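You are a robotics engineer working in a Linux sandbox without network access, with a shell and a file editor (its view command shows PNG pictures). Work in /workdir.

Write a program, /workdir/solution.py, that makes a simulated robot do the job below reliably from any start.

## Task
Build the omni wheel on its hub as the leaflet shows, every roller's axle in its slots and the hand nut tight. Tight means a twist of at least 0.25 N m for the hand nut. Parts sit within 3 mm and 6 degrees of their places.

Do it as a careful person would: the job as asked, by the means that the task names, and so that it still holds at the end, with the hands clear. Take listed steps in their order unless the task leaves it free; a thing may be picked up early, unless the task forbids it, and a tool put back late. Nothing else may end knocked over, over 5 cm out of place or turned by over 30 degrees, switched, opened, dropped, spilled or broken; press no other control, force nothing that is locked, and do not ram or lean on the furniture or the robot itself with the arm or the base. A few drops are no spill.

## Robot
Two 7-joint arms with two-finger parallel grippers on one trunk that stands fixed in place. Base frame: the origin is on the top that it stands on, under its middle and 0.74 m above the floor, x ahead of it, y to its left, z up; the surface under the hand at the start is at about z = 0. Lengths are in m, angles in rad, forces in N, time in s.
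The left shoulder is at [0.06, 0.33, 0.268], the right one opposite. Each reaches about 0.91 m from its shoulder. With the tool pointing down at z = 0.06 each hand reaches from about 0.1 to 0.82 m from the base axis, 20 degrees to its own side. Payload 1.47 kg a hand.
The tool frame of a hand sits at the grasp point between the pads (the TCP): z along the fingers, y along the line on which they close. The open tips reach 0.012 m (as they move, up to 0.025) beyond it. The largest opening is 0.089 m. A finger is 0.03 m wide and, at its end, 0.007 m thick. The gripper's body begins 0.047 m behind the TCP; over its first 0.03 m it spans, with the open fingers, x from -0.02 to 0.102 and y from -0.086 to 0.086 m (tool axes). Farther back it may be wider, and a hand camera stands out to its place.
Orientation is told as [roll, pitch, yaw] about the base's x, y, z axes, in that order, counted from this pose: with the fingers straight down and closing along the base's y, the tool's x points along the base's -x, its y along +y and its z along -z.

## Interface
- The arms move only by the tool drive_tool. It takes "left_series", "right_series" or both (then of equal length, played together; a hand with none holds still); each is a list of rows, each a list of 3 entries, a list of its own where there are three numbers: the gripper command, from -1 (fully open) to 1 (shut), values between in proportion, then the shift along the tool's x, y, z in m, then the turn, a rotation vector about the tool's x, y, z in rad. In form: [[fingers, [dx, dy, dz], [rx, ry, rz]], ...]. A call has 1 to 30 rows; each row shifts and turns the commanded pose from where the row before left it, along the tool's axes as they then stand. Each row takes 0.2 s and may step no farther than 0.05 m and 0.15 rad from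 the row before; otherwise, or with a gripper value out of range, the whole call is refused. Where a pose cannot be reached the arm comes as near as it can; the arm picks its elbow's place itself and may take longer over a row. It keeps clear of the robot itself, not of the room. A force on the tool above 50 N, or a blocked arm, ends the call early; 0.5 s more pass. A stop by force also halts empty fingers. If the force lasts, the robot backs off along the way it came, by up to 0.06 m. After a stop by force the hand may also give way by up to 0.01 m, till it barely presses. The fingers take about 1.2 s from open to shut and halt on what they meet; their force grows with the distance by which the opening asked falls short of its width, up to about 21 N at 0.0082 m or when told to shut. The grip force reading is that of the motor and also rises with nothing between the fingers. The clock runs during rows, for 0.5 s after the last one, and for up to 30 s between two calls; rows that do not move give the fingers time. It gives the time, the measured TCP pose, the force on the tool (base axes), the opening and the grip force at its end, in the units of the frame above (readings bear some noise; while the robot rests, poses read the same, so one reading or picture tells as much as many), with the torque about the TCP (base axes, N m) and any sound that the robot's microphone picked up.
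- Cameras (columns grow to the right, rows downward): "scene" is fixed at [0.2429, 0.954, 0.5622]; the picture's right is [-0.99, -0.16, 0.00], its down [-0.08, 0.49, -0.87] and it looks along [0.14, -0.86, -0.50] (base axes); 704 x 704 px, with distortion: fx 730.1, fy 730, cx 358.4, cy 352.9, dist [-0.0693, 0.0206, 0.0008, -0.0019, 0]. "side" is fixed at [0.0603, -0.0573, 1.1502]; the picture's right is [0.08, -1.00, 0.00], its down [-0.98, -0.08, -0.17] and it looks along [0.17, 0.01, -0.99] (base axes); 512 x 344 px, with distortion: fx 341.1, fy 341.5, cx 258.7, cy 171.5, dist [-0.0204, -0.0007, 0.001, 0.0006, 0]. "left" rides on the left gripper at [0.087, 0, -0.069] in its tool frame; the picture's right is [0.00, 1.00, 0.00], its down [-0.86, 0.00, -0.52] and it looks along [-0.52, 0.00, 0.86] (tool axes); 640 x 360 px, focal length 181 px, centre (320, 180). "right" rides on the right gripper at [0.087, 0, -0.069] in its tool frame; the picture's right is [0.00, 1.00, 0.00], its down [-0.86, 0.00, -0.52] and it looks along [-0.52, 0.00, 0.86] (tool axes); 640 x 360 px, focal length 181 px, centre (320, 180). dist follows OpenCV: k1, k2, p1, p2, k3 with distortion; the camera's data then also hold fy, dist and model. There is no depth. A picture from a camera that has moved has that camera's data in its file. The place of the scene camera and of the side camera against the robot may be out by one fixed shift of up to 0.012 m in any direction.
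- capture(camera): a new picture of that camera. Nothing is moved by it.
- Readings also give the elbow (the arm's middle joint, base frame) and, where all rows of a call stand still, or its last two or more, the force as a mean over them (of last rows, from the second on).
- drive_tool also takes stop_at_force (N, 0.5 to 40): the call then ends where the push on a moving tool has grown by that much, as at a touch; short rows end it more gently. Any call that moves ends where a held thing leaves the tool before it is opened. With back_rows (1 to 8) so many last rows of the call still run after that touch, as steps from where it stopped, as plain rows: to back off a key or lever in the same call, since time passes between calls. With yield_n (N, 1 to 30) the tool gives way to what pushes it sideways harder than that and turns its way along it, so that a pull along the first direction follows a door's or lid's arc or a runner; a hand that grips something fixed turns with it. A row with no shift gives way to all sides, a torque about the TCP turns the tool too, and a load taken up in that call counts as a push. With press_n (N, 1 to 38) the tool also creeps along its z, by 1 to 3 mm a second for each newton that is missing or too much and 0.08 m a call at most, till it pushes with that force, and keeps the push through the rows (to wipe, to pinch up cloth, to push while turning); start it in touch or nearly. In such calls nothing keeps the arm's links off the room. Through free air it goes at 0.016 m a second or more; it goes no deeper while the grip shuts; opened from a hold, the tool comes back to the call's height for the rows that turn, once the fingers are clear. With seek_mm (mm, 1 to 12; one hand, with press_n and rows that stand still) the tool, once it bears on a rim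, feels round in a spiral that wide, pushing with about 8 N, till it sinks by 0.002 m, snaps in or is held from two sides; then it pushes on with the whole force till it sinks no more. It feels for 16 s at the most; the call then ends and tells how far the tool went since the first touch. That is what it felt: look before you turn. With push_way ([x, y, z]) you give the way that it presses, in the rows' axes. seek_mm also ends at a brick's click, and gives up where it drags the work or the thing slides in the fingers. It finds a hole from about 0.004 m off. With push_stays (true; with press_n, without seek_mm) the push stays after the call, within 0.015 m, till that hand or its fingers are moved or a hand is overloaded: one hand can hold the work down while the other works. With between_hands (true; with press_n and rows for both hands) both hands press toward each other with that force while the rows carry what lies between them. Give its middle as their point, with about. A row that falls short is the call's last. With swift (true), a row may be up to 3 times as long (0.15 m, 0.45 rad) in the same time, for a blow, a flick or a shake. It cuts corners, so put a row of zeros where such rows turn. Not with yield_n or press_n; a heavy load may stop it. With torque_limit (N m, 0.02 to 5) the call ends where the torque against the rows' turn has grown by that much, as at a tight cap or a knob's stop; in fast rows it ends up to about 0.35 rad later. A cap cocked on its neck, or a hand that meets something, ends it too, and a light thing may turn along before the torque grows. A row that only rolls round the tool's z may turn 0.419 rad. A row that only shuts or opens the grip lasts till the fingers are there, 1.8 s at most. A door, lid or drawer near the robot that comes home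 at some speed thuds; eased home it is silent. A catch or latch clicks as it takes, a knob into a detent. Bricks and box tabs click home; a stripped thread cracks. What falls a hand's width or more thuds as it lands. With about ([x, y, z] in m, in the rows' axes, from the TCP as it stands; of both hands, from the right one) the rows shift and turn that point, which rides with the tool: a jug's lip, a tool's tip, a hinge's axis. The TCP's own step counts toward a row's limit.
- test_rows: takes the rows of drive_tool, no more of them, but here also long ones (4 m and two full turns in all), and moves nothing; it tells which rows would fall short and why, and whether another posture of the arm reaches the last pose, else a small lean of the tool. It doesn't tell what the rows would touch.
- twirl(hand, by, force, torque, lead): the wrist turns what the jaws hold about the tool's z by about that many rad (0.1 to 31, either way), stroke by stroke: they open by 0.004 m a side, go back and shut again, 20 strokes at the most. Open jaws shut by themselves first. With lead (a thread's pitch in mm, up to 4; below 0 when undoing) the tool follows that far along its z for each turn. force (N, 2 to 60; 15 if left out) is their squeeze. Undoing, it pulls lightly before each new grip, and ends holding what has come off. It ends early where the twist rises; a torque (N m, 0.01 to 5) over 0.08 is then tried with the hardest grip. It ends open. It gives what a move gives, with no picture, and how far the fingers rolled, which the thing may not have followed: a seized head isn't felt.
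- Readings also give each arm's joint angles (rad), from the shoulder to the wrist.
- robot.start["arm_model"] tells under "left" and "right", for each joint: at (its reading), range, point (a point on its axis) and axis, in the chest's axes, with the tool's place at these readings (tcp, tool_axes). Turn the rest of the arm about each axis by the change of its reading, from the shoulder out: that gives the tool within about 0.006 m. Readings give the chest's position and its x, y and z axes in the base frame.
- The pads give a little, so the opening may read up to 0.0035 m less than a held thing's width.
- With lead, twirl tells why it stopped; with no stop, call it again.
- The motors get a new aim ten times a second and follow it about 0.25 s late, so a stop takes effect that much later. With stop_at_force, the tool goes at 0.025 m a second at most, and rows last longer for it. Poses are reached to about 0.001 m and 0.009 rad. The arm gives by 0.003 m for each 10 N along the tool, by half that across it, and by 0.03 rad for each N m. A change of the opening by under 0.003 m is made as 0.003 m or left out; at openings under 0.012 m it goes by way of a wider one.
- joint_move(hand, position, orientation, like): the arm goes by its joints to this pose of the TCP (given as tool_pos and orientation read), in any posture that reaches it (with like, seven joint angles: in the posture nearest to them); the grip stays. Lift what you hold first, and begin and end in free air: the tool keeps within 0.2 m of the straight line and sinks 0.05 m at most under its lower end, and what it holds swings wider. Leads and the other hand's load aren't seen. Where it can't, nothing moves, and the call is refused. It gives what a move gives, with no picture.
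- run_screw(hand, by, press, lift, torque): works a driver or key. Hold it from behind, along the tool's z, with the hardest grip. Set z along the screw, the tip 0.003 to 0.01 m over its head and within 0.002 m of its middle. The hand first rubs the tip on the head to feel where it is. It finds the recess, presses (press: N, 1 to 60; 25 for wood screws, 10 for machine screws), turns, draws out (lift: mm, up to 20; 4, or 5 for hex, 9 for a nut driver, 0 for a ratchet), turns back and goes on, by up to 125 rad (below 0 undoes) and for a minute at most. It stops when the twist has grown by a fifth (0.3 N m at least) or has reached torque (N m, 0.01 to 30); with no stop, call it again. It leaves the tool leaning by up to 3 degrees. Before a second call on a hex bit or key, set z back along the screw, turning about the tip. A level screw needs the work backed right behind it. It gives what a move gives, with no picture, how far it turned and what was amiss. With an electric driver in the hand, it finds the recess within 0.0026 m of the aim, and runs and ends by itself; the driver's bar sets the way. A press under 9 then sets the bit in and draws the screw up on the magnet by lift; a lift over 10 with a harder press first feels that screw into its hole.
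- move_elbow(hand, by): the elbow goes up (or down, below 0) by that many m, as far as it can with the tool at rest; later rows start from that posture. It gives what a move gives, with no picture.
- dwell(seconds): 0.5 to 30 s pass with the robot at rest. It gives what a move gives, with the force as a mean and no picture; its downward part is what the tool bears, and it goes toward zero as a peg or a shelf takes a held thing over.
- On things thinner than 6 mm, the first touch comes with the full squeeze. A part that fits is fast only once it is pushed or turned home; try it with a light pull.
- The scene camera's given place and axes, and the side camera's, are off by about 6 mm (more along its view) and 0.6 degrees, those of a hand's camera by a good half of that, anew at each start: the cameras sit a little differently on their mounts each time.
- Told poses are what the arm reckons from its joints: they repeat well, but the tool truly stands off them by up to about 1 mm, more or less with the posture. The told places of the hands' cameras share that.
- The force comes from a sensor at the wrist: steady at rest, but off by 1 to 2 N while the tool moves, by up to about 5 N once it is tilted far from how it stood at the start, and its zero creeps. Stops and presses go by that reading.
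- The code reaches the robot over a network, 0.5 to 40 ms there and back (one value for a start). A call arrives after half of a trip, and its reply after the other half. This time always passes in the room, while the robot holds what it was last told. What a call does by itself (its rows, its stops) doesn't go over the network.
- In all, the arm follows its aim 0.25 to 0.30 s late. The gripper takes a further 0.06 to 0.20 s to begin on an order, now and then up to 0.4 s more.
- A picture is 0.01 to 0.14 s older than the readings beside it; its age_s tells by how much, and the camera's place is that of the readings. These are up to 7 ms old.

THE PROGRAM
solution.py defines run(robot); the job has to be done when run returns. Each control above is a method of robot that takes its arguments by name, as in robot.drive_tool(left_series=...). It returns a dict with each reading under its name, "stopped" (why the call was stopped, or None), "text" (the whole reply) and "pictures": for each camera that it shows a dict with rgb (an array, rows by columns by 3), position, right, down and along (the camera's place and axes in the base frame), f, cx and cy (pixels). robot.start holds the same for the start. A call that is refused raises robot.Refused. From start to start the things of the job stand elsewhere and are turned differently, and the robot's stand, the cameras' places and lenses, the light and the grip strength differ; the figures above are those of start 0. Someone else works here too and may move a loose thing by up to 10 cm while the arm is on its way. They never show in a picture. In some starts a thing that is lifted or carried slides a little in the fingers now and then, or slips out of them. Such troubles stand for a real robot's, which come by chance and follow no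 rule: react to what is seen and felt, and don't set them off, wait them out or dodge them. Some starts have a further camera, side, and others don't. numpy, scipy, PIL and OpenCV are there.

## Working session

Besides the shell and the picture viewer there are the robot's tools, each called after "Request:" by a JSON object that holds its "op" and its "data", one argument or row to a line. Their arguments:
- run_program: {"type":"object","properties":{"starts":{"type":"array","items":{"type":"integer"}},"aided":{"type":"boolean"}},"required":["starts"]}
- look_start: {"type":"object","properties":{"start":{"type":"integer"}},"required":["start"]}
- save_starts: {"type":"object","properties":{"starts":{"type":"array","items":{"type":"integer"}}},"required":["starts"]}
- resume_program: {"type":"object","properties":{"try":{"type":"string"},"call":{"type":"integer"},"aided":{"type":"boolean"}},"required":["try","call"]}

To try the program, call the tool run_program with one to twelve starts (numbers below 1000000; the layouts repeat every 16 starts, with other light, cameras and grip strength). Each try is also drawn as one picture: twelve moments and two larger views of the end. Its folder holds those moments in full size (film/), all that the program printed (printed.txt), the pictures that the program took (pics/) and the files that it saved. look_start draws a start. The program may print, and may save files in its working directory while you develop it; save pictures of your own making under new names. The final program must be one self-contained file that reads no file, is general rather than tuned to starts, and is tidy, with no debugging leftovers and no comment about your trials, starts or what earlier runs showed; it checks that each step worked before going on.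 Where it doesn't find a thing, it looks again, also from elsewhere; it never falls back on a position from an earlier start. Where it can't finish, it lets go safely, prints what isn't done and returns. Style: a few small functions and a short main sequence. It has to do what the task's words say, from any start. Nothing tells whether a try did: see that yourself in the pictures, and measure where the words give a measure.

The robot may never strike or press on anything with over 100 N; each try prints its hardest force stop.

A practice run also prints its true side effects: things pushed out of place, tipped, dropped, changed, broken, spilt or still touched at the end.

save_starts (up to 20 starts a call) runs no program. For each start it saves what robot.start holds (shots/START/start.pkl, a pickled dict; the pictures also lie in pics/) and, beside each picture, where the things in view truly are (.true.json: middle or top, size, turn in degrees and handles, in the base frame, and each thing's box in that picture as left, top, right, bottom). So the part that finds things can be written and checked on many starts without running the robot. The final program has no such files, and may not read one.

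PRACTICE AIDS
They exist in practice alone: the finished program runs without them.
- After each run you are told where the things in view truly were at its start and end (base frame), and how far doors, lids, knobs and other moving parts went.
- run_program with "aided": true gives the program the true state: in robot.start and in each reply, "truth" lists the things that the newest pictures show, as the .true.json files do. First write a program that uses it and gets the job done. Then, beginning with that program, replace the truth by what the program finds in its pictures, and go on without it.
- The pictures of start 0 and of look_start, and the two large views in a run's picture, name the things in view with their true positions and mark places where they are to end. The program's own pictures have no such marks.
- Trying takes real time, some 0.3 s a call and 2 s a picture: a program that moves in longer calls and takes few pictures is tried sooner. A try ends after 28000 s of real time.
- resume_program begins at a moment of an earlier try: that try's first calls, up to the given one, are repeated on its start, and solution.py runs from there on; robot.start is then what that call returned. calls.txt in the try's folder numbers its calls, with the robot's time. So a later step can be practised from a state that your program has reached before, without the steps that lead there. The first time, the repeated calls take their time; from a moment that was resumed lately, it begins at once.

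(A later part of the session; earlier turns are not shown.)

```bash
cd /workdir; ls; wc -l dev/*.py; diff -u dev_bak8/vision.py dev/vision.py; diff -u dev_bak8/shapes.py dev/shapes.py; diff -u dev_bak8/plan.py dev/plan.py; diff -u dev_bak8/job.py dev/job.py; diff -u dev_bak8/motion.py dev/motion.py; diff -u dev_bak8/head.py dev/head.py
```

```text
__pycache__
dev
dev_bak3
dev_bak4
dev_bak5
dev_bak6
dev_bak7
dev_bak8
pics
runs
shots
solution.py
start0
v
    25 dev/an.py
    36 dev/base.py
    30 dev/dbg.py
    22 dev/e1.py
    47 dev/e2.py
    44 dev/e3.py
    20 dev/e4.py
    22 dev/e5.py
    21 dev/e6.py
    28 dev/e7.py
  1222 dev/final_v1.py
    27 dev/fing.py
   115 dev/fit.py
    89 dev/head.py
    25 dev/hset.py
   515 dev/job.py
   271 dev/job_old.py
    88 dev/meas.py
    44 dev/mkset.py
   159 dev/motion.py
    73 dev/off.py
    85 dev/plan.py
    17 dev/resume.py
    23 dev/roll.py
   155 dev/shapes.py
     6 dev/sheet.py
    32 dev/spid.py
   286 dev/vision.py
    23 dev/x1.py
    39 dev/x2.py
    31 dev/x3.py
    32 dev/x4.py
    18 dev/x5.py
    10 dev/x6.py
    17 dev/x7.py
    37 dev/x9.py
  3734 total
--- dev_bak8/vision.py	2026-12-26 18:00:05.572679344 +0000
+++ dev/vision.py	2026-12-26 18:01:05.515249871 +0000
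@@ -124,6 +124,8 @@
     uv = view.project(P)
     ahead = view.project(P + 1e-4 * kind.rim[:, 3:6] @ T[:3, :3].T) - uv
     n = ahead[:, ::-1] * (-1, 1) / np.maximum(norm(ahead, axis=1), 1e-9)[:, None]
+    if kind in ROUND and (view.T[:3, 3] - P[0]) @ T[:3, 2] < 0:
+        n = -n
     wall = np.sum((view.project(foot) - uv) * n, axis=1)
     distinct = (wall < 0.7) | (wall > 3) & (kind not in (NUT, UPTURNED))
     return np.vstack([P[distinct], foot[wall > 3]]), np.vstack([n[distinct], n[wall > 3]])
@@ -238,7 +240,7 @@
     return np.pad((room * (cells[..., 2] >= floor[..., None]))[1:-1, 1:-1, 1:-1], 1)
 
 
-def climb(rate, places, random):
+def climb(rate, places, steepest, random):
     """Lets poses at these places wander toward higher ratings; gives the best that lie apart."""
     jitter = lambda size: random.normal(0, size, places.shape)
     turns = turn(jitter(0.3)) @ turn(jitter(pi) * UP)
@@ -246,7 +248,7 @@
     for size in np.geomspace(1, 0.1, 200):
         trial = places + jitter(0.01 * size), turn(jitter(0.25 * size)) @ turns
         rated = rate(*trial)
-        better = (rated > scores) & (trial[1][:, 2, 2] > 0.6)
+        better = (rated > scores) & (trial[1][:, 2, 2] > np.cos(steepest))
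         places[better], turns[better], scores[better] = trial[0][better], trial[1][better], rated[better]
     for i in np.argsort(-scores):
         if all(norm(places[i] - T[:3, 3]) > 0.004 for T in best):
@@ -272,7 +274,7 @@
     weight = np.float64(room.ravel()) ** 3 + 1e-12
     cells = np.c_[np.unravel_index(random.choice(room.size, 400, p=weight / weight.sum()), room.shape)]
     fits = []
-    for T in [*guesses, *climb(filling, corner + step * cells, random)]:
+    for T in [*guesses, *climb(filling, corner + step * cells, 1.7 if kind in ROUND else 0.93, random)]:
         for _ in range(2):
             T, share = fit(facing(kind, T, views), T, views, (0.005, 0.005, 0.005, 0.15, 0.15, 0.15))
         points = carry(T, kind.solid)
--- dev_bak8/shapes.py	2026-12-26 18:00:05.573885374 +0000
+++ dev/shapes.py	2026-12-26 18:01:05.514889231 +0000
@@ -122,6 +122,7 @@
              np.vstack([slab(arc(0.056), 0.055), slab(box(0.078, 0.03), 0.108), slab(arc(0.022), 0.4)]))
 FINGERS = Kind('open fingers', None, (-0.35,) * 3, None, 0.0, 0.0,
                np.vstack([FINGER, FINGER * (1, -1, 1, -1, 1, -1, 1)]), None)
+ROUND = NUT, UPTURNED, WASHER                                           # kinds that can stand on their rims
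 ALIKE = {DOUBLE: (LEAFLET, RACK), WASHER: (LEAFLET, RACK, DOUBLE)}      # kinds of much the same colour
 WOOD = (-0.9, -0.09, -0.15), (0.6, 0.12, 0.2)
 
--- dev_bak8/plan.py	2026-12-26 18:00:05.572845484 +0000
+++ dev/plan.py	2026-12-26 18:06:36.934736617 +0000
@@ -26,6 +26,9 @@
             floor, yaw = {DOUBLE: (0.014, pi / 4), TOP: (0.0055, 0), NUT: (0.004, pi / 3)}.get(kind, (0.0015, 0))
             lowest = floor + 0.015 * abs(np.sin(pitch)) - along * np.sin(pitch)
             yield cost, flat(0, 0, lowest, yaw) @ leaning @ shift(along), kind is not NUT or pitch == along == 0
+    if kind in ROUND:       # with the fingers' corners, leaning far enough to lay it down from its rim
+        for yaw in (0, pi / 6):
+            yield 4.0, flat(0, 0, 0.002, yaw) @ DOWN @ spin(y=0.9) @ shift(0.015), False
 
 
 def grips(kind):
--- dev_bak8/job.py	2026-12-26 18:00:05.572723014 +0000
+++ dev/job.py	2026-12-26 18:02:26.775270658 +0000
@@ -91,7 +91,7 @@
         self.fixed, self.scene = [Thing(HUB, hubs[0]), Thing(TRUNK, np.eye(4))], hubs[0]
 
     def survey(self, turned=0.0):
-        """Looks over the whole table and lists what lies on it."""
+        """Looks over the whole table and lists what lies on it. Gives the views."""
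         places = [(0.2, 0.1, 2.6), (0.48, 0.1, pi), (0.45, 0.45, pi), (0.22, 0.52, 3.6)]
         arms = sorted(self.arms, key=lambda arm: arm is not self.active)
         views = [view for arm in arms for view in self.overview(arm, np.add(places, (0, 0, turned)))]
@@ -102,6 +102,7 @@
         self.loose = []
         for kind, count in self.missing().items():
             self.loose += find(kind, views, self.masks(kind), count, centre=(0.33, middle))
+        return views
 
     def missing(self):
         """How many parts of each kind have no known place."""
@@ -448,7 +449,7 @@
         try:
             if self.approach(thing, grip):
                 self.take(thing, grip)
-                if thing.kind is NUT and facing(NUT, thing.T, [self.active.look()]) is UPTURNED:
+                if final and kind is NUT and facing(NUT, thing.T, [self.active.look()]) is UPTURNED:
                     self.lift()
                     self.turn_over()
                 elif final:
@@ -466,10 +467,11 @@
     def recover(self, attempt):
         """Empties the hand and takes stock afresh."""
         self.unload()
-        self.survey(0.7 * (attempt % 3 - 1))
+        views = self.survey(0.7 * (attempt % 3 - 1))
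         if attempt % 3 == 2:
             self.loose = [thing for thing in self.loose if apart(thing.T, self.scene) > 0.03]
-        places = [self.scene] + [thing.T for thing in self.fixed if thing.kind in (HUB, RACK, BALL)]
+        hints = [T for kind in self.missing() for _, T in candidates(kind, views, self.things())[:1]]
+        places = [self.scene, *hints] + [thing.T for thing in self.fixed if thing.kind in (HUB, RACK, BALL)]
         for k, place in enumerate(places):
             if self.missing() and all(apart(place, other) > 0.05 for other in places[:k]):
                 self.search(place)
```

```bash
cd /workdir; cat dev/head.py dev/shapes.py dev/motion.py
```

```text
"""Builds the omni wheel: spider, four rollers, double spider, four rollers, top spider, washer, hand nut.

The hands' cameras find each thing by its colour and place it exactly by its outline. A part is taken with the
easiest grip that has room, looked at in the fingers, lowered by feel and checked in its seat. After a mishap
the table is looked over afresh and the step is tried again. Poses are 4 x 4 matrices in the base frame.
"""
from collections import Counter
from contextlib import suppress
from copy import copy
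from dataclasses import dataclass
from itertools import product

import cv2
import numpy as np
from numpy import pi
from numpy.linalg import inv, norm
from scipy.ndimage import map_coordinates
from scipy.spatial import cKDTree
from scipy.spatial.transform import Rotation

UP = np.array([0.0, 0.0, 1.0])
DOWN = np.diag([-1.0, 1.0, -1.0, 1.0])
CRUISE = 0.16           # the height at which the hands pass over everything
OPEN = 0.0888           # the widest opening of the fingers


class Mishap(Exception):
    """A step did not work; it can be tried again."""


class Unfinished(Exception):
    """The job cannot be carried on."""


# ---------------------------------------------------------------- poses

def pose(position, rotation=np.eye(3)):
    T = np.eye(4)
    T[:3, :3], T[:3, 3] = rotation, position
    return T


def turn(vector):
    return Rotation.from_rotvec(vector).as_matrix()


def shift(x=0.0, y=0.0, z=0.0):
    return pose([x, y, z])


def spin(x=0.0, y=0.0, z=0.0):
    return pose([0, 0, 0], turn([x, y, z]))


def flat(x, y, z=0.0, yaw=0.0):
    """The pose of something that lies level."""
    return shift(x, y, z) @ spin(z=yaw)


def twist(v):
    """The pose for six numbers: a shift and a rotation vector."""
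    return pose(v[:3], turn(v[3:]))


def untwist(T):
    return np.r_[T[:3, 3], Rotation.from_matrix(T[:3, :3]).as_rotvec()]


def carry(T, points):
    return np.asarray(points) @ T[:3, :3].T + T[:3, 3]


def heading(T):
    return np.arctan2(T[1, 0], T[0, 0])


def wrap(angle, period=2 * pi):
    return (angle + period / 2) % period - period / 2


def apart(A, B):
    """The distance between two poses, seen from above."""
    return norm(A[:2, 3] - B[:2, 3])


def askew(A, B):
    """The angle between two poses."""
    return norm(untwist(inv(A) @ B)[3:])


# ---------------------------------------------------------------- what the things look like

def arc(radius, start=0.0, end=2 * pi, n=73):
    a = np.linspace(start, end, n)
    return np.c_[radius * np.cos(a), radius * np.sin(a)]


def box(x, y):
    return np.array([(x, -y), (x, y), (-x, y), (-x, -y), (x, -y)])


def cross_plate(phase):
    """A spider's plate: a disc with four windows."""
    corner = np.arcsin(0.02265 / 0.0606)
    quarter = np.vstack([(0.029, -0.02265), (0.029, 0.02265), arc(0.0606, corner, pi / 2 - corner, 16)])
    ring = np.vstack([quarter @ turn([0, 0, phase + k * pi / 2])[:2, :2].T for k in range(4)])
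    return np.vstack([ring, ring[:1]])


def resample(chain, n, axes=3):
    """Evenly spaced points of a chain, and its direction at each, reckoned by its first columns."""
    along = np.r_[0, np.cumsum(norm(np.diff(chain[:, :axes], axis=0), axis=1))]
    at = lambda s: np.array([np.interp(s, along, column) for column in chain.T]).T
    s = (np.arange(n) + 0.5) * along[-1] / n
    ahead = (at(s + along[-1] * 1e-4) - at(s - along[-1] * 1e-4))[:, :axes]
    return at(s), ahead / norm(ahead, axis=1)[:, None]


def edge(chain, n, wall=0.0):
    """Samples (place, direction, height of the wall below) of the edge of a face that lies left of the chain."""
    return np.c_[*resample(np.array(chain), n), np.full(n, wall)]


def rim(chain, z, wall, n):
    return edge(np.c_[chain, np.full(len(chain), z)], n, wall)


def spider_rim(phase, z, wall):
    """The edge of a spider's plate, without the stretches that the slots break."""
    E = rim(cross_plate(phase), z, wall, 200)
    return E[abs(norm(E[:, :2], axis=1) - 0.0523) > 0.0035]


def slab(chain, z, step=0.004):
    """Points all over a level face."""
    size = abs(chain).max()
    grid = np.mgrid[-size:size:step, -size:size:step].reshape(2, -1).T
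    inside = [cv2.pointPolygonTest(chain.astype(np.float32), tuple(p), False) > 0 for p in grid]
    xy = np.vstack([grid[inside], resample(chain, int(8 * size / step) + 8)[0]])
    return np.c_[xy, np.full(len(xy), z)]


def girth(s):
    """A roller's radius at this distance from its middle."""
    return np.sqrt(0.0616 ** 2 - s ** 2) - 0.0471


def lathe(stations, radii, n):
    """Rings of points round the x axis."""
    return np.vstack([np.c_[np.full(n, s), arc(r, n=n)] for s, r in zip(stations, radii)])


@dataclass(eq=False)
class Kind:
    name: str
    colour: tuple          # bounds of log brightness, red over green and green over blue, against the table
    tint: tuple            # the mix of red, green and blue in which it stands out; None for bare metal
    footprint: np.ndarray
    level: float           # the footprint's height
    period: float          # the turn after which it looks the same
    rim: np.ndarray        # samples of its edges
    solid: np.ndarray      # points all over it
    rest: float = 0.0      # the height of its frame when it lies on the table


def grey(darkest, lightest):
    return (darkest, -0.30, -0.42), (lightest, -0.05, -0.10)


BORE = box(0.0104, 0.0104)[::-1]
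STATIONS = np.linspace(-0.0214, 0.0214, 11)
BARREL = lathe(STATIONS, girth(STATIONS) + 0.0003, 61)
LOBES = arc(1.0) * (0.0179 + 0.0014 * np.cos(np.linspace(0, 12 * pi, 73)))[:, None]
FORKS = [slab(box(0.002, 0.007), 0.026) + (x, y, 0) for x in (-0.068, -0.0165, 0.0165, 0.068)
         for y in (-0.0855, -0.0285, 0.0285, 0.0855)]
FINGER = np.vstack([edge([(0.015, 0.052, -0.0058), (0.015, 0.052, 0.0082)], 8),
                    edge([(0.0141, 0.0508, 0.0112), (0.0141, 0.048, 0.0112)], 4),
                    edge([(0.011, 0.0451, 0.0112), (-0.012, 0.0451, 0.0112)], 10),
                    edge([(-0.0156, 0.0451, 0.0092), (-0.0156, 0.0451, -0.0088)], 8)])
PLATE = slab(box(0.055, 0.055), 0.008)
POST = np.vstack([slab(box(0.01, 0.01), 0.084), slab(arc(0.005), 0.103)])
SHEET = np.array([(0.193 * k, y, 0.265 * k) for k in np.linspace(0, 1, 34) for y in np.linspace(-0.215, 0.215, 44)])

HUB = Kind('hub', grey(-2, -0.18), (-1, 0, 0), box(0.055, 0.055), 0.008, pi / 2,
           np.vstack([rim(box(0.055, 0.055), 0.0078, 0.0078, 140), rim(arc(0.025)[::-1], 0.0362, 0.0, 50)]),
           np.vstack([PLATE, slab(arc(0.03), 0.036), POST]))
LOWER = Kind('lower spider', ((-2, -2, -2), (2, -0.3, -0.45)), (-1, 0, 1), cross_plate(0), 0.007, pi / 2,
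             np.vstack([spider_rim(0, 0.009, 0.009), rim(BORE, 0.009, 0.009, 24)]), slab(cross_plate(0), 0.009))
DOUBLE = Kind('double spider', ((-0.25, -0.3, -0.42), (2, -0.03, -0.04)), (0, 0, 0.6), cross_plate(pi / 4), 0.026,
              pi / 2, np.vstack([spider_rim(pi / 4, 0.026, 0.009), rim(BORE, 0.026, 0.026, 24)]),
              np.vstack([slab(cross_plate(pi / 4), 0.026), slab(cross_plate(0), 0.004)]))
TOP = Kind('top spider', ((-2, 0.22, 0.08), (2, 2, 1.2)), (1, 0, -0.7), cross_plate(pi / 4), 0.004, pi / 2,
           np.vstack([spider_rim(pi / 4, 0.004, 0.004), rim(BORE, 0.015, 0.015, 24)]),
           np.vstack([slab(cross_plate(pi / 4), 0.004), slab(arc(0.0213), 0.015)]))
ROLLER = Kind('roller', grey(-3, -0.5), (-1, 0, 0),
              np.vstack([np.c_[STATIONS, -girth(STATIONS)], np.c_[-STATIONS, girth(STATIONS)]]), 0.016, pi, None,
              np.vstack([lathe(STATIONS, girth(STATIONS), 17), lathe([-0.029, 0.029], [0.0025] * 2, 5)]), 0.0145)
WASHER = Kind('washer', ((-0.7, -0.3, -0.5), (2, -0.04, 0.15)), None, arc(0.018), 0.007, 0.0,
              np.vstack([rim(arc(0.0176), 0.009, 0.009, 48), rim(arc(0.0056)[::-1], 0.009, 0.0, 12)]),
              slab(arc(0.018), 0.009))
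NUT = Kind('hand nut', ((-2, 0.25, -0.5), (2, 2, 0.12)), (1.5, -1.5, 0), arc(0.0182), 0.012, pi / 3,
           np.vstack([rim(LOBES, 0.0173, 0.0113, 60), rim(arc(0.0046)[::-1], 0.0173, 0.0, 12)]), slab(LOBES, 0.018))
UPTURNED = Kind('upturned nut', ((-3, -0.3, 0.33), (2, 0.35, 5)), NUT.tint, None, 0.0, pi / 3,
                np.vstack([rim(LOBES, 0.0117, 0.011, 60), rim(arc(0.011)[::-1], 0.0172, 0.0, 30)]), None)
RACK = Kind('rack', grey(-0.5, 0.4), (-1, 0, 1), box(0.0785, 0.116), 0.004, pi,
            rim(box(0.0785, 0.116), 0.004, 0.004, 160), np.vstack([slab(box(0.0785, 0.116), 0.004, 0.006), *FORKS]))
BALL = Kind('ball', ((-2, -1, 0.9), (2, 0.1, 5)), None, arc(0.033), 0.037, 0.0, None,
            np.vstack([slab(arc(0.036), 0.07), slab(arc(0.072), 0.02)]))
LEAFLET = Kind('leaflet', grey(0.0, 2), None, box(0.006, 0.21) + (0.006, 0), 0.005, 2 * pi, None, SHEET)
TRUNK = Kind('trunk', None, None, None, 0.0, 0.0, None,
             np.vstack([slab(arc(0.056), 0.055), slab(box(0.078, 0.03), 0.108), slab(arc(0.022), 0.4)]))
FINGERS = Kind('open fingers', None, (-0.35,) * 3, None, 0.0, 0.0,
               np.vstack([FINGER, FINGER * (1, -1, 1, -1, 1, -1, 1)]), None)
ROUND = NUT, UPTURNED, WASHER                                           # kinds that can stand on their rims
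ALIKE = {DOUBLE: (LEAFLET, RACK), WASHER: (LEAFLET, RACK, DOUBLE)}      # kinds of much the same colour
WOOD = (-0.9, -0.09, -0.15), (0.6, 0.12, 0.2)


@dataclass(eq=False)
class Thing:
    kind: Kind
    T: np.ndarray

    def points(self):
        return carry(self.T, self.kind.solid)


def tip_reach(width):
    """How far the finger tips stand beyond the TCP at this opening."""
    return np.interp(width, [0, 0.015, 0.029, 0.04, 0.057, 0.07, OPEN],
                     [0.0244, 0.025, 0.0248, 0.0242, 0.0218, 0.0187, 0.0122])


def hand_boxes(width):
    """One half of the hand as boxes (x, x, y, y, z, z) in the tool frame."""
    y, z = width / 2, tip_reach(width)
    return np.array([(-0.015, 0.015, y, y + 0.0072, z - 0.02, z),
                     (-0.015, 0.015, y, y + 0.0125, z - 0.04, z - 0.012),
                     (-0.015, 0.015, y - 0.002, y + 0.019, z - 0.06, z - 0.035),
                     (-0.015, 0.015, y - 0.002, y + 0.031, z - 0.075, z - 0.053),
                     (-0.015, 0.015, 0.0, y + 0.044, -0.08, z - 0.066),
                     (-0.022, 0.022, 0.0, 0.055, -0.1, -0.046),
                     (0.0, 0.104, 0.0, 0.022, -0.1, -0.047)])


# ---------------------------------------------------------------- moving

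def lean_and_yaw(T):
    """Splits a tool pose into its lean from the vertical (a rotation vector) and its yaw."""
    axis = np.cross(UP, -T[:3, 2])
    lean = axis * np.arccos(np.clip(-T[2, 2], -1, 1)) / max(norm(axis), 1e-9)
    R = turn(-lean) @ T[:3, :3]
    return lean, np.arctan2(-R[1, 0], -R[0, 0])


def raised(T, height):
    """The pose drawn back along the tool, or upward if that lies flat, until it is at least this high."""
    way = -T[:3, 2] if T[2, 2] < -0.5 else UP
    return shift(*way * max(0.0, height - T[2, 3]) / way[2]) @ T


def line(start, goal, step=0.04):
    d = goal[:3, 3] - start[:3, 3]
    r = Rotation.from_matrix(goal[:3, :3] @ start[:3, :3].T).as_rotvec()
    n = int(max(norm(d) / step, norm(r) / 0.14)) + 1
    return [pose(start[:3, 3] + d * k / n, turn(r * k / n) @ start[:3, :3]) for k in range(1, n + 1)]


class Arm:
    def __init__(self, robot, side):
        self.robot, self.side = robot, side
        self.sign = 1 if side == 'left' else -1
        self.base = np.array([0.06, 0.33 * self.sign])
        self.home = flat(0.28, 0.58 * self.sign, 0.28, 2.6 * self.sign) @ DOWN
        self.mount, self.grip, self.verdicts = np.eye(4), -1.0, {}
        self.read(robot.start)
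        self.aim = self.T

    def read(self, reply):
        get = lambda name: reply[f'{self.side}_{name}']
        self.T = pose(get('tool_pos'), Rotation.from_euler('xyz', get('orientation')).as_matrix()) @ DOWN
        self.width, self.joints = get('grip_width'), get('joint angles')
        self.reply = reply  #dbg
        return reply

    def look(self):
        return View(self.robot.capture(camera=self.side)['pictures'][self.side], self)

    def polar(self, T, wrist=pi):
        """Distance and bearing from the arm's base, height, wrist angle and lean."""
        d = T[:2, 3] - self.base
        lean, yaw = lean_and_yaw(T)
        bearing = np.arctan2(d[1], d[0])
        return np.r_[norm(d), bearing, T[2, 3], wrist + wrap(self.sign * (yaw - bearing) - wrist), lean]

    def unpolar(self, q):
        xy = self.base + q[0] * np.array([np.cos(q[1]), np.sin(q[1])])
        return pose([*xy, q[2]], turn(q[4:]) @ turn([0, 0, q[1] + self.sign * q[3]])) @ DOWN

    def route(self, goal, height=CRUISE):
        """Up to the given height, round the arm's base within the wrist's range, and down to the goal."""
        first, last = raised(self.aim, height), raised(goal, height)
        a, b = self.polar(first, self.joints[6] + pi), self.polar(last)
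        d = b - a
        length = np.hypot(norm(d[[0, 2]]), max(a[0], b[0]) * d[1])
        n = int(max(length / 0.04, (abs(d[1] + self.sign * d[3]) + norm(d[4:])) / 0.14)) + 1
        return line(self.aim, first) + [self.unpolar(a + d * k / n) for k in range(1, n + 1)] + line(last, goal)

    def series(self, path, grip):
        steps = [untwist(inv(A) @ B).tolist() for A, B in zip([self.aim] + path, path)]
        return {self.side + '_series': [[grip, step[:3], step[3:]] for step in steps]}

    def reaches(self, goal, opening):
        """Whether the arm can get to the goal; each pose is asked about only once."""
        key = landmark(goal)
        if key not in self.verdicts:
            path = self.route(goal)
            text = self.robot.test_rows(**self.series(path[::-1][::len(path) // 8 + 1][::-1], command(opening)))['text']
            self.verdicts[key] = 'fall short' not in text or 'another posture' in text and 'would meet' not in text
            note('test', self.side, mm(goal), self.polar(goal).round(2), text[:200])  #dbg
        return self.verdicts[key]

    def shun(self, goal):
        self.verdicts[landmark(goal)] = False

    def arrive(self, reply, goal):
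        """Takes note of a move's end; tells why it fell short of the goal, if it did."""
        self.read(reply)
        trouble = reply['stopped'] or next((key for key in reply if 'out of reach' in key), None)
        self.aim = self.T if trouble else goal
        if trouble: note('stopped', trouble[:110], mm(self.T), reply[self.side + '_force'], self.width)  #dbg
        return trouble

    def drive(self, path, **options):
        """Goes along the path; tells why it fell short, if it did."""
        for i in range(0, len(path), 30):
            rows = path[i:i + 30]
            trouble = self.arrive(self.robot.drive_tool(**self.series(rows, self.grip), **options), rows[-1])
            if trouble:
                return trouble

    def swing(self, goal):
        """Goes to the goal by the joints, into a posture with the elbow up."""
        q = self.polar(goal)
        angles = Rotation.from_matrix((goal @ DOWN)[:3, :3]).as_euler('xyz')
        try:
            trouble = self.arrive(self.robot.joint_move(
                hand=self.side, position=goal[:3, 3].tolist(), orientation=angles.tolist(),
                like=[-self.sign * q[1], -0.2, 0.0, 2.0, 0.0, 1.3, q[3] - pi]), goal)
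        except self.robot.Refused:
            note('swing refused', mm(goal), q)  #dbg
            trouble = self.drive(self.route(goal, goal[2, 3]))
        if trouble:
            raise Mishap(trouble)

    def follow(self, path):
        stopped = self.drive(path)
        if stopped:
            raise Mishap(stopped)

    def move(self, goal, step=0.04):
        self.follow(line(self.aim, goal, step))

    def feel(self, goal, force=4):
        """Goes straight to the goal, or to a touch; tells how far above the goal it ends."""
        trouble = self.drive(line(self.aim, goal, 0.003), stop_at_force=force)
        if trouble and 'force' not in trouble:
            raise Mishap(trouble)
        return self.T[2, 3] - goal[2, 3]

    def seek(self):
        """Feels round for the way down and presses the held part home."""
        self.drive([self.aim] * 2, press_n=5, seek_mm=3, push_way=(-UP @ self.aim[:3, :3]).tolist())
        self.aim = self.T

    def settle(self, goal):
        """Approaches the goal afresh till the arm's play leaves the tool right over it."""
        for _ in range(5):
            self.follow(line(self.aim, shift(0.002, 0.002, 0.003) @ goal) + [goal])
            if apart(self.T, goal) < 0.0005:
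                break

    def twirl(self, by, torque):
        """Turns a nut stroke by stroke along its thread; tells why it stopped, if it did."""
        reply = self.read(self.robot.twirl(hand=self.side, by=by, torque=torque, lead=float(np.sign(by)) * 1.5))
        self.aim, self.grip = self.T, command(self.width)
        note('twirl', by, reply['stopped'], reply['fingers rolled'], mm(self.T), self.width, reply['time'])  #dbg
        return reply['stopped'] or ''

    def jaws(self, opening):
        self.grip = command(opening)
        self.drive([self.aim])


def landmark(T):
    """A key that nearly equal poses share."""
    return tuple(np.round(np.r_[T[:3, 3] / 0.01, T[:3, 0] / 0.1, T[:3, 2] / 0.1]))


def command(opening):
    """The gripper command for this opening."""
    return float(np.clip(1 - 2 * opening / OPEN, -1, 1))
```

```bash
cd /workdir; cat dev/plan.py; sed -n 1,270p dev/job.py
```

```text
# ---------------------------------------------------------------- choosing grips

@dataclass(eq=False)
class Grip:
    cost: float
    hand: np.ndarray       # the tool's pose in the part's frame
    width: float
    opening: float
    square: bool           # whether it is exact enough to fit the part

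    def room(self, tool, points):
        return min(clearance(tool, gap, points) for gap in (self.opening, self.width))


def tip_frames(kind):
    """Places for the finger tips on a part, each with its cost and whether it is a square grip."""
    for pitch, along in product((0, 0.15, -0.15, 0.3, -0.3, 0.45, -0.45), (0, 0.007, -0.007)):
        cost, leaning = 3 * abs(pitch) + 60 * abs(along), DOWN @ spin(y=pitch)
        if kind is ROLLER:
            for yaw, extra in ((pi / 2, 0), (0, 0), (pi / 6, 0.5), (-pi / 6, 0.5), (pi / 3, 1), (-pi / 3, 1)):
                yield cost + extra, spin(z=yaw) @ leaning @ shift(along, 0, 0.006), yaw == pi / 2 and pitch == 0
                if not extra:
                    yield cost + 1, spin(z=yaw) @ leaning @ shift(1.5 * along, 0, 0.003), False
        else:
            floor, yaw = {DOUBLE: (0.014, pi / 4), TOP: (0.0055, 0), NUT: (0.004, pi / 3)}.get(kind, (0.0015, 0))
            lowest = floor + 0.015 * abs(np.sin(pitch)) - along * np.sin(pitch)
            yield cost, flat(0, 0, lowest, yaw) @ leaning @ shift(along), kind is not NUT or pitch == along == 0
    if kind in ROUND:       # with the fingers' corners, leaning far enough to lay it down from its rim
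        for yaw in (0, pi / 6):
            yield 4.0, flat(0, 0, 0.002, yaw) @ DOWN @ spin(y=0.9) @ shift(0.015), False


def grips(kind):
    """The ways to hold a part by its widest place, each with the fingers opened amply or just enough."""
    for cost, tips, square in tip_frames(kind):
        x, y, z = carry(inv(tips), kind.solid).T
        between, deep = y[(abs(x) < 0.0175) & (z < -0.001)], y[(abs(x) < 0.014) & (z < -0.0025)]
        if len(deep) and 0.025 < np.ptp(between) < min(0.065, np.ptp(deep) + 0.0005):
            width = np.ptp(between)
            hand = tips @ shift(0, (max(between) + min(between)) / 2, -tip_reach(width))
            yield Grip(cost, hand, width, width + 0.014, square)
            yield Grip(cost + 0.7, hand, width, width + 0.007, square)


def stances(kind):
    """Turns of a part's frame that leave it the same."""
    if kind is ROLLER:
        return [spin(z=yaw) @ spin(x=roll) for yaw in (0, pi) for roll in (0, 0.15, -0.15, 0.3, -0.3, 0.45, -0.45)]
    return [spin(z=yaw) for yaw in np.arange(0, 6.2, kind.period or pi / 6)]


def clearance(tool, opening, points):
    """The least gap between the hand, on its way along its own axis, and the points or the table."""
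    b = hand_boxes(opening)
    x, y, z = carry(inv(tool), points).T[:, :, None]
    gaps = np.max([b[:, 0] - x, x - b[:, 1], b[:, 2] - abs(y), abs(y) - b[:, 3], z - b[:, 5]], axis=0)
    height = tool[2, 3] + np.min(b[:, :2] * tool[2, 0], axis=1) - b[:, 3] * abs(tool[2, 1]) + b[:, 5] * tool[2, 2]
    return min(gaps.min(initial=1.0), height.min() + 0.001)


def strain(arm, tool):
    """A guess at how awkward a pose is for the arm."""
    offset = tool[:2, 3] - arm.base
    wrist = arm.sign * (np.arctan2(-tool[1, 0], -tool[0, 0]) - np.arctan2(offset[1], offset[0])) % (2 * pi)
    reach = norm(offset - 0.3 * tool[:2, 2])
    room = min(norm(tool[:2, 3] + x * tool[:2, 0] - arm.base * (1, -1)) for x in (0, 0.06))
    return (25 * max(0, 0.25 - reach, reach - 0.68) + 40 * max(0, 0.2 - room)
            + 30 * max(0, abs(wrist - pi) - 2.65) + 10 * max(0, 0.2 - norm(offset)) * abs(wrist - pi)
            + 1.5 * norm(tool[:2, 2]))


def lies_on(upper, lower):
    """Whether lifting the lower thing would take the upper one along."""
    a, b = upper.points(), lower.points()
    distance, nearest = cKDTree(b[:, :2]).query(a[:, :2])
    rise = (a - b[nearest])[distance < 0.002, 2]
    return len(rise) > 0 and rise.mean() > 0.003


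def near(things, T, radius):
    """The points of the things within this radius of a pose."""
    points = np.vstack([thing.points() for thing in things])
    return points[norm(points[:, :2] - T[:2, 3], axis=1) < radius]


# ---------------------------------------------------------------- the job

ORDER = [LOWER] + 4 * [ROLLER] + [DOUBLE] + 4 * [ROLLER] + [TOP, WASHER, NUT]
STACK = {LOWER: 0.0362, DOUBLE: 0.0452, TOP: 0.0712, WASHER: 0.0862, NUT: 0.0952}    # heights of their undersides
DECKS = {LOWER: (0.0, 0.009), DOUBLE: (pi / 4, 0.026)}                               # windows' turn, top face
STUD_TOP = 0.103
TIGHT = 0.5             # N m, twice the least twist that counts as tight


class Bench:
    """The two arms and what is known of the things on the table."""

    def __init__(self, robot):
        self.robot = robot
        self.arms = [Arm(robot, 'left'), Arm(robot, 'right')]
        self.active = self.arms[0]
        self.load, self.held = None, None       # the part in the active hand, and its pose in the tool's frame
        self.fixed, self.loose, self.built = [], [], []
        self.scene = None                       # where the last trouble arose

    def things(self, but=None):
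        return [thing for thing in self.fixed + self.loose + self.built if thing is not but]

    def use(self, arm):
        """Sends the other arm home."""
        for other in self.arms:
            if other is not arm and apart(other.aim, other.home) > 0.001:
                self.active = other
                self.travel(other.home)
        self.active = arm or self.active

    def travel(self, goal):
        """Takes the hand over the things to the goal: along a level path with a load, else by the joints."""
        arm = self.active
        sheet = np.vstack([thing.points() for thing in self.fixed if thing.kind is LEAFLET] or [np.zeros((0, 3))])
        for height in (CRUISE, 0.2, 0.25, 0.3):
            path = arm.route(goal, height)
            if min(clearance(T, 0.1, sheet) for T in path if T[2, 3] > height - 0.001) > 0.02:
                break
        if self.load or apart(arm.aim, goal) + 0.1 * askew(arm.aim, goal) < 0.1:
            return arm.follow(path)
        arm.move(raised(arm.aim, height + 0.03))
        arm.swing(raised(goal, height + 0.03))
        arm.move(goal)

    # ------------------------------------------------------------ finding the things

    def look_from(self, tool):
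        """A picture from this pose, or from as near to it as the hand gets."""
        with suppress(Mishap):
            self.travel(tool)
        return self.active.look()

    def overview(self, arm, places):
        """Pictures from high above these places, mirrored for the right arm."""
        self.use(arm)
        arm.jaws(OPEN)
        return [self.look_from(flat(x, y * arm.sign, 0.24, yaw * arm.sign) @ DOWN) for x, y, yaw in places]

    def circle(self, place, heights):
        """Pictures from four sides of a place."""
        arm, views = self.active, []
        for wrist, height in zip((4.0, 5.4, 2.4, 0.9), heights):
            q = arm.polar(flat(np.clip(place[0, 3], 0.18, 0.5), place[1, 3], height) @ DOWN)
            tool = arm.unpolar(np.r_[np.clip(q[0], 0.23, 0.68), q[1:3], wrist, q[4:]]) @ shift(-0.02)
            if arm.reaches(tool, OPEN):
                views.append(self.look_from(tool))
        return views or [arm.look()]

    def calibrate(self):
        """Finds the hub, and from pictures round it where each camera truly sits and where each arm meets the hub."""
        views, hubs = [], []
        for place in ((0.3, 0.1, pi), (0.3, -0.1, 2.4), (0.4, 0.3, pi)):
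            views += self.overview(self.arms[0], [place])
            fits = [fit(HUB, T, views, (0.01, 0.01, 0.004, 0, 0, 0.1)) for _, T in candidates(HUB, views)[:4]]
            hubs = [flat(*T[:2, 3], 0.0, heading(T)) for T, share in fits if share > 0.5]
            if hubs:
                break
        else:
            raise Unfinished('the hub was not found')
        for arm in self.arms:
            self.use(arm)
            views = self.circle(hubs[0], (0.15, 0.19, 0.19, 0.15))
            arm.hub, share = fit(HUB, hubs[0], views, (0.01, 0.01, 0, 0, 0, 0.1), spans=(8, 6, 4, 3, 2, 1.5, 1.5),
                                 calibrating=True)
            note('calib', arm.side, mm(arm.hub), untwist(arm.mount) * 1000, share)  #dbg
            if share < 0.5:
                raise Unfinished('the hub was not seen well enough')
            hubs = [arm.hub]
        self.fixed, self.scene = [Thing(HUB, hubs[0]), Thing(TRUNK, np.eye(4))], hubs[0]

    def survey(self, turned=0.0):
        """Looks over the whole table and lists what lies on it. Gives the views."""
        places = [(0.2, 0.1, 2.6), (0.48, 0.1, pi), (0.45, 0.45, pi), (0.22, 0.52, 3.6)]
        arms = sorted(self.arms, key=lambda arm: arm is not self.active)
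        views = [view for arm in arms for view in self.overview(arm, np.add(places, (0, 0, turned)))]
        middle = self.fixed[0].T[1, 3]
        for kind, x, depth in ((LEAFLET, 0.55, 0.15), (RACK, 0.33, 0.34), (BALL, 0.33, 0.34)):
            if all(thing.kind is not kind for thing in self.fixed):
                self.fixed += find(kind, views, self.fixed, centre=(x, middle), half=(depth, 0.62))
        self.loose = []
        for kind, count in self.missing().items():
            self.loose += find(kind, views, self.masks(kind), count, centre=(0.33, middle))
        return views

    def missing(self):
        """How many parts of each kind have no known place."""
        return Counter(ORDER) - Counter(thing.kind for thing in self.built + self.loose)

    def search(self, place):
        """Looks closely for missing parts that lie on or against other things near a place."""
        self.use(min(self.arms, key=lambda arm: abs(norm(place[:2, 3] - arm.base) - 0.42)))
        self.active.jaws(OPEN)
        views = self.circle(place, [0.2] * 4)
        for kind in self.missing():
            due = kind is ORDER[len(self.built)] and kind is not NUT
            seats = [seat for _, seat in self.seats(kind, self.active)] if due else []
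            T = hunt(kind, views, self.things(), place[:2, 3], seats)
            if T is not None:
                filled = [seat for seat in seats if apart(T, seat) < 0.004 and abs(T - seat)[2, 3] < 0.002]
                (self.built if filled else self.loose).append(Thing(kind, (filled or [T])[0]))

    def on_wheel(self, thing):
        return thing.T[2, 3] > 0.025 and apart(thing.T, self.fixed[0].T) < 0.07

    def masks(self, kind, but=None):
        """The things that could be mistaken for this kind."""
        alike = (HUB, TRUNK, LEAFLET, *((DOUBLE, RACK) if kind is WASHER else (kind,)))
        return [thing for thing in self.fixed + self.loose if thing.kind in alike and thing is not but] + self.built

    def spot_again(self, thing, views):
        """Adds a close view and brings a loose thing's pose up to date; tells whether it still lies as planned."""
        planned, view = thing.T, self.active.look()
        for points in [carry(self.active.hub, PLATE)] + [other.points() for other in self.loose + self.built]:
            view.hide(points, sparing=planned[:3, 3])
        views.append(view)
        thing.T = refine(thing.kind, planned, views)[0]
        share = support(thing.kind, thing.T, view)
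        note('again', mm(thing.T), untwist(inv(planned) @ thing.T) * 1000, share)  #dbg
        show(view, [(thing.kind, thing.T)], 'again' if share >= 0.4 else 'lost')  #dbg
        if share < 0.4:
            found = find(thing.kind, [view], self.masks(thing.kind, thing), centre=planned[:2, 3], half=(0.15, 0.15))
            if not found:
                raise Mishap('it is not where it was')
            thing.T = found[0].T
        return share >= 0.4 and apart(thing.T, planned) < 0.008 and askew(thing.T, planned) < 0.2

    def in_hand(self, grip):
        """Checks that the part is still held as it was taken, and allows for a slide. Gives the view."""
        arm, taken, view = self.active, self.active.T @ self.held, self.active.look()
        T, share = fit(self.load.kind, taken, [view], (0.0005, 0, 0.004, 0.02, 0.03, 0.02), arm.T, (9, 6, 4, 2, 1.5))
        note('in hand', (inv(arm.T) @ T - self.held)[:3, 3] * 1000, untwist(inv(arm.T) @ T @ inv(self.held))[3:] * 1000, round(share, 2), arm.width)  #dbg
        show(view, [(self.load.kind, T)], 'held')  #dbg
        if abs(arm.width - grip.width) > 0.004 or share < 0.25 or askew(T, taken) > 0.12:
            raise Mishap('it has shifted in the fingers')
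        if norm((T - taken)[:3, 3]) > 0.0025:
            self.held = pose(carry(inv(arm.T), T[:3, 3]), self.held[:3, :3])
        return view

    def sight_spider(self, view):
        """Where the last spider sits in its play on the post."""
        spider, post = self.spider(), carry(self.active.hub, POST)
        view.hide(np.vstack([post, np.c_[post[:, :2], np.full(len(post), spider.points()[:, 2].max())]]))
        view.hide(carry(self.active.T @ self.held, ROLLER.solid))
        T, share = fit(spider.kind, spider.T, [view], (0.001, 0.001, 0, 0, 0, 0.05))
        note('spider', untwist(inv(spider.T) @ T) * 1000, share)  #dbg
        show(view, [(spider.kind, T)], 'spider')  #dbg
        return T if share > 0.3 else spider.T

    # ------------------------------------------------------------ planning a move

    def spider(self):
        """The uppermost spider that takes rollers."""
        return [thing for thing in self.built if thing.kind in DECKS][-1]

    def seats(self, kind, arm):
        """Poses, with their costs, in which a part of this kind goes on next."""
        if kind is not ROLLER:
            return [(0.0, arm.hub @ shift(z=STACK[kind]) @ stance) for stance in stances(kind)]
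        spider = self.spider()
        phase, deck = DECKS[spider.kind]
        windows = [spider.T @ spin(z=phase + k * pi / 2) @ shift(0.0471, 0, deck - 0.003) for k in range(4)]
        return [(cost, window @ spin(z=way)) for window in windows for cost, way in ((0.0, pi / 2), (1.5, -pi / 2))
                if all(norm((window - thing.T)[:3, 3]) > 0.01 for thing in self.built)]

    def spots(self, thing):
        """Poses, with their costs, in which a part can be laid aside for either arm."""
        points = np.vstack([other.points()[::3, :2] for other in self.things(thing)])
        size = norm(thing.kind.solid[:, :2], axis=1).max()
        places = []
        for xy in np.mgrid[0.16:0.52:0.02, -0.3:0.3:0.02].reshape(2, -1).T:
            room = norm(points - xy, axis=1).min() - size
            if room > 0.015:
                reach = max(abs(norm(xy - arm.base) - 0.42) for arm in self.arms)
                places.append((30 * max(0, 0.04 - room) + 10 * max(0.1, reach) + norm(xy - thing.T[:2, 3]), *xy))
        return [(cost, flat(x, y, thing.kind.rest, yaw))
                for cost, x, y in sorted(places)[:6] for yaw in np.arange(6) * pi / 3]

    def target(self, thing, hand, width, targets):
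        """The easiest of the targets that the active hand reaches, and at which it has room."""
        arm = self.active
        rated = [(cost + strain(arm, T @ hand), T) for cost, T in targets]
        for cost, T in sorted(rated, key=lambda pair: pair[0]):
            tool = shift(z=0.01) @ T @ hand
            if (cost < 7 and clearance(tool, width + 0.007, near(self.things(thing), T, 0.16)) > 0.001
                    and arm.reaches(tool, width)):
                return T

    def choose(self, things, needed):
        """The easiest way to take one of these things to its seat, if it is needed, or else to a free spot."""
        kind, options = things[0].kind, []
        ways, turns = list(grips(kind)), stances(kind)
        for arm, grip in product(self.arms, ways):
            seats = self.seats(kind, arm) if grip.square and needed else []
            onward = min((cost + strain(arm, T @ grip.hand) for cost, T in seats), default=99)
            for thing, stance in product(things, turns):
                cost = grip.cost + strain(arm, thing.T @ stance @ grip.hand) + 0.5 * (arm is not self.active)
                cost += 20 * min(apart(thing.T, arm.hub), 0.12)
                options += [(cost + onward, arm, thing, stance, grip, seats), (cost + 5, arm, thing, stance, grip, [])]
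        around = {thing: near(self.things(thing), thing.T, 0.16) for thing in things}
        for cost, arm, thing, stance, grip, seats in sorted(options, key=lambda option: option[0]):
            tool = thing.T @ stance @ grip.hand
            if cost < 20 and tool[2, 2] < -0.6 and grip.room(tool, around[thing]) > 0.002:
                self.use(arm)
                if arm.reaches(tool, grip.opening) and arm.reaches(raised(tool, CRUISE + 0.03), grip.opening):
                    target = self.target(thing, grip.hand, grip.width, seats or self.spots(thing))
                    if target is not None:
                        thing.T = thing.T @ stance
                        note('PLAN', kind.name, arm.side, round(cost, 1), mm(thing.T), untwist(inv(DOWN) @ grip.hand).round(2), round(grip.width, 3), round(grip.opening, 3), 'seat' if seats else 'spot', mm(target), arm.polar(tool).round(2), arm.polar(target @ grip.hand).round(2), arm.reply['time'])  #dbg
                        return thing, grip, target, bool(seats)
        raise Mishap('there is no way to take it')

    # ------------------------------------------------------------ handling

    def approach(self, thing, grip):
        """Brings the open hand over the thing, looking twice; tells whether it still lies as planned."""
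        arm, views = self.active, []
        arm.jaws(grip.opening)
        overhead = raised(thing.T @ grip.hand, CRUISE + 0.03)
        lookout = overhead @ shift(-0.06)
        roomy = strain(arm, lookout) < 1 and clearance(lookout, 0.1, near(self.fixed, lookout, 0.2)) > 0.02
        self.travel(lookout if roomy and arm.reaches(lookout, grip.opening) else overhead)
        around = near(self.things(thing), thing.T, 0.16)
        as_planned = lambda: self.spot_again(thing, views) and grip.room(thing.T @ grip.hand, around) > 0.0005
        if not as_planned():
            return False
        self.travel(thing.T @ grip.hand @ shift(z=-0.04))
        return as_planned()

    def take(self, thing, grip):
        """Feels down round the thing, shuts the fingers and checks their opening."""
        arm, tool = self.active, thing.T @ grip.hand
        arm.settle(tool @ shift(z=-0.03))
        if arm.feel(tool, 5) > 0.002:
            raise Mishap('the fingers met something')
        self.load, self.held = thing, inv(arm.T) @ thing.T
        self.held[1, 3] = inv(grip.hand)[1, 3]
        arm.jaws(0.0)
        note('grasp', grip.width, arm.width, mm(arm.T), (arm.T - tool)[:3, 3] * 1000)  #dbg
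        if arm.width < 0.02 or grip.square and abs(arm.width - grip.width) > 0.004:
            self.let_go(grip.opening)
            self.loose.remove(thing)
            raise Mishap('the fingers missed it')

    def lift(self):
        """Raises the gripped part: out from under the wheel's rim, or clear of the stud if it lies on the wheel."""
        arm, points = self.active, self.load.points()
        overhang = 0.065 - norm(points[points[:, 2] < STACK[LOWER], :2] - arm.hub[:2, 3], axis=1).min(initial=1.0)
        if self.built and overhang > 0:
```

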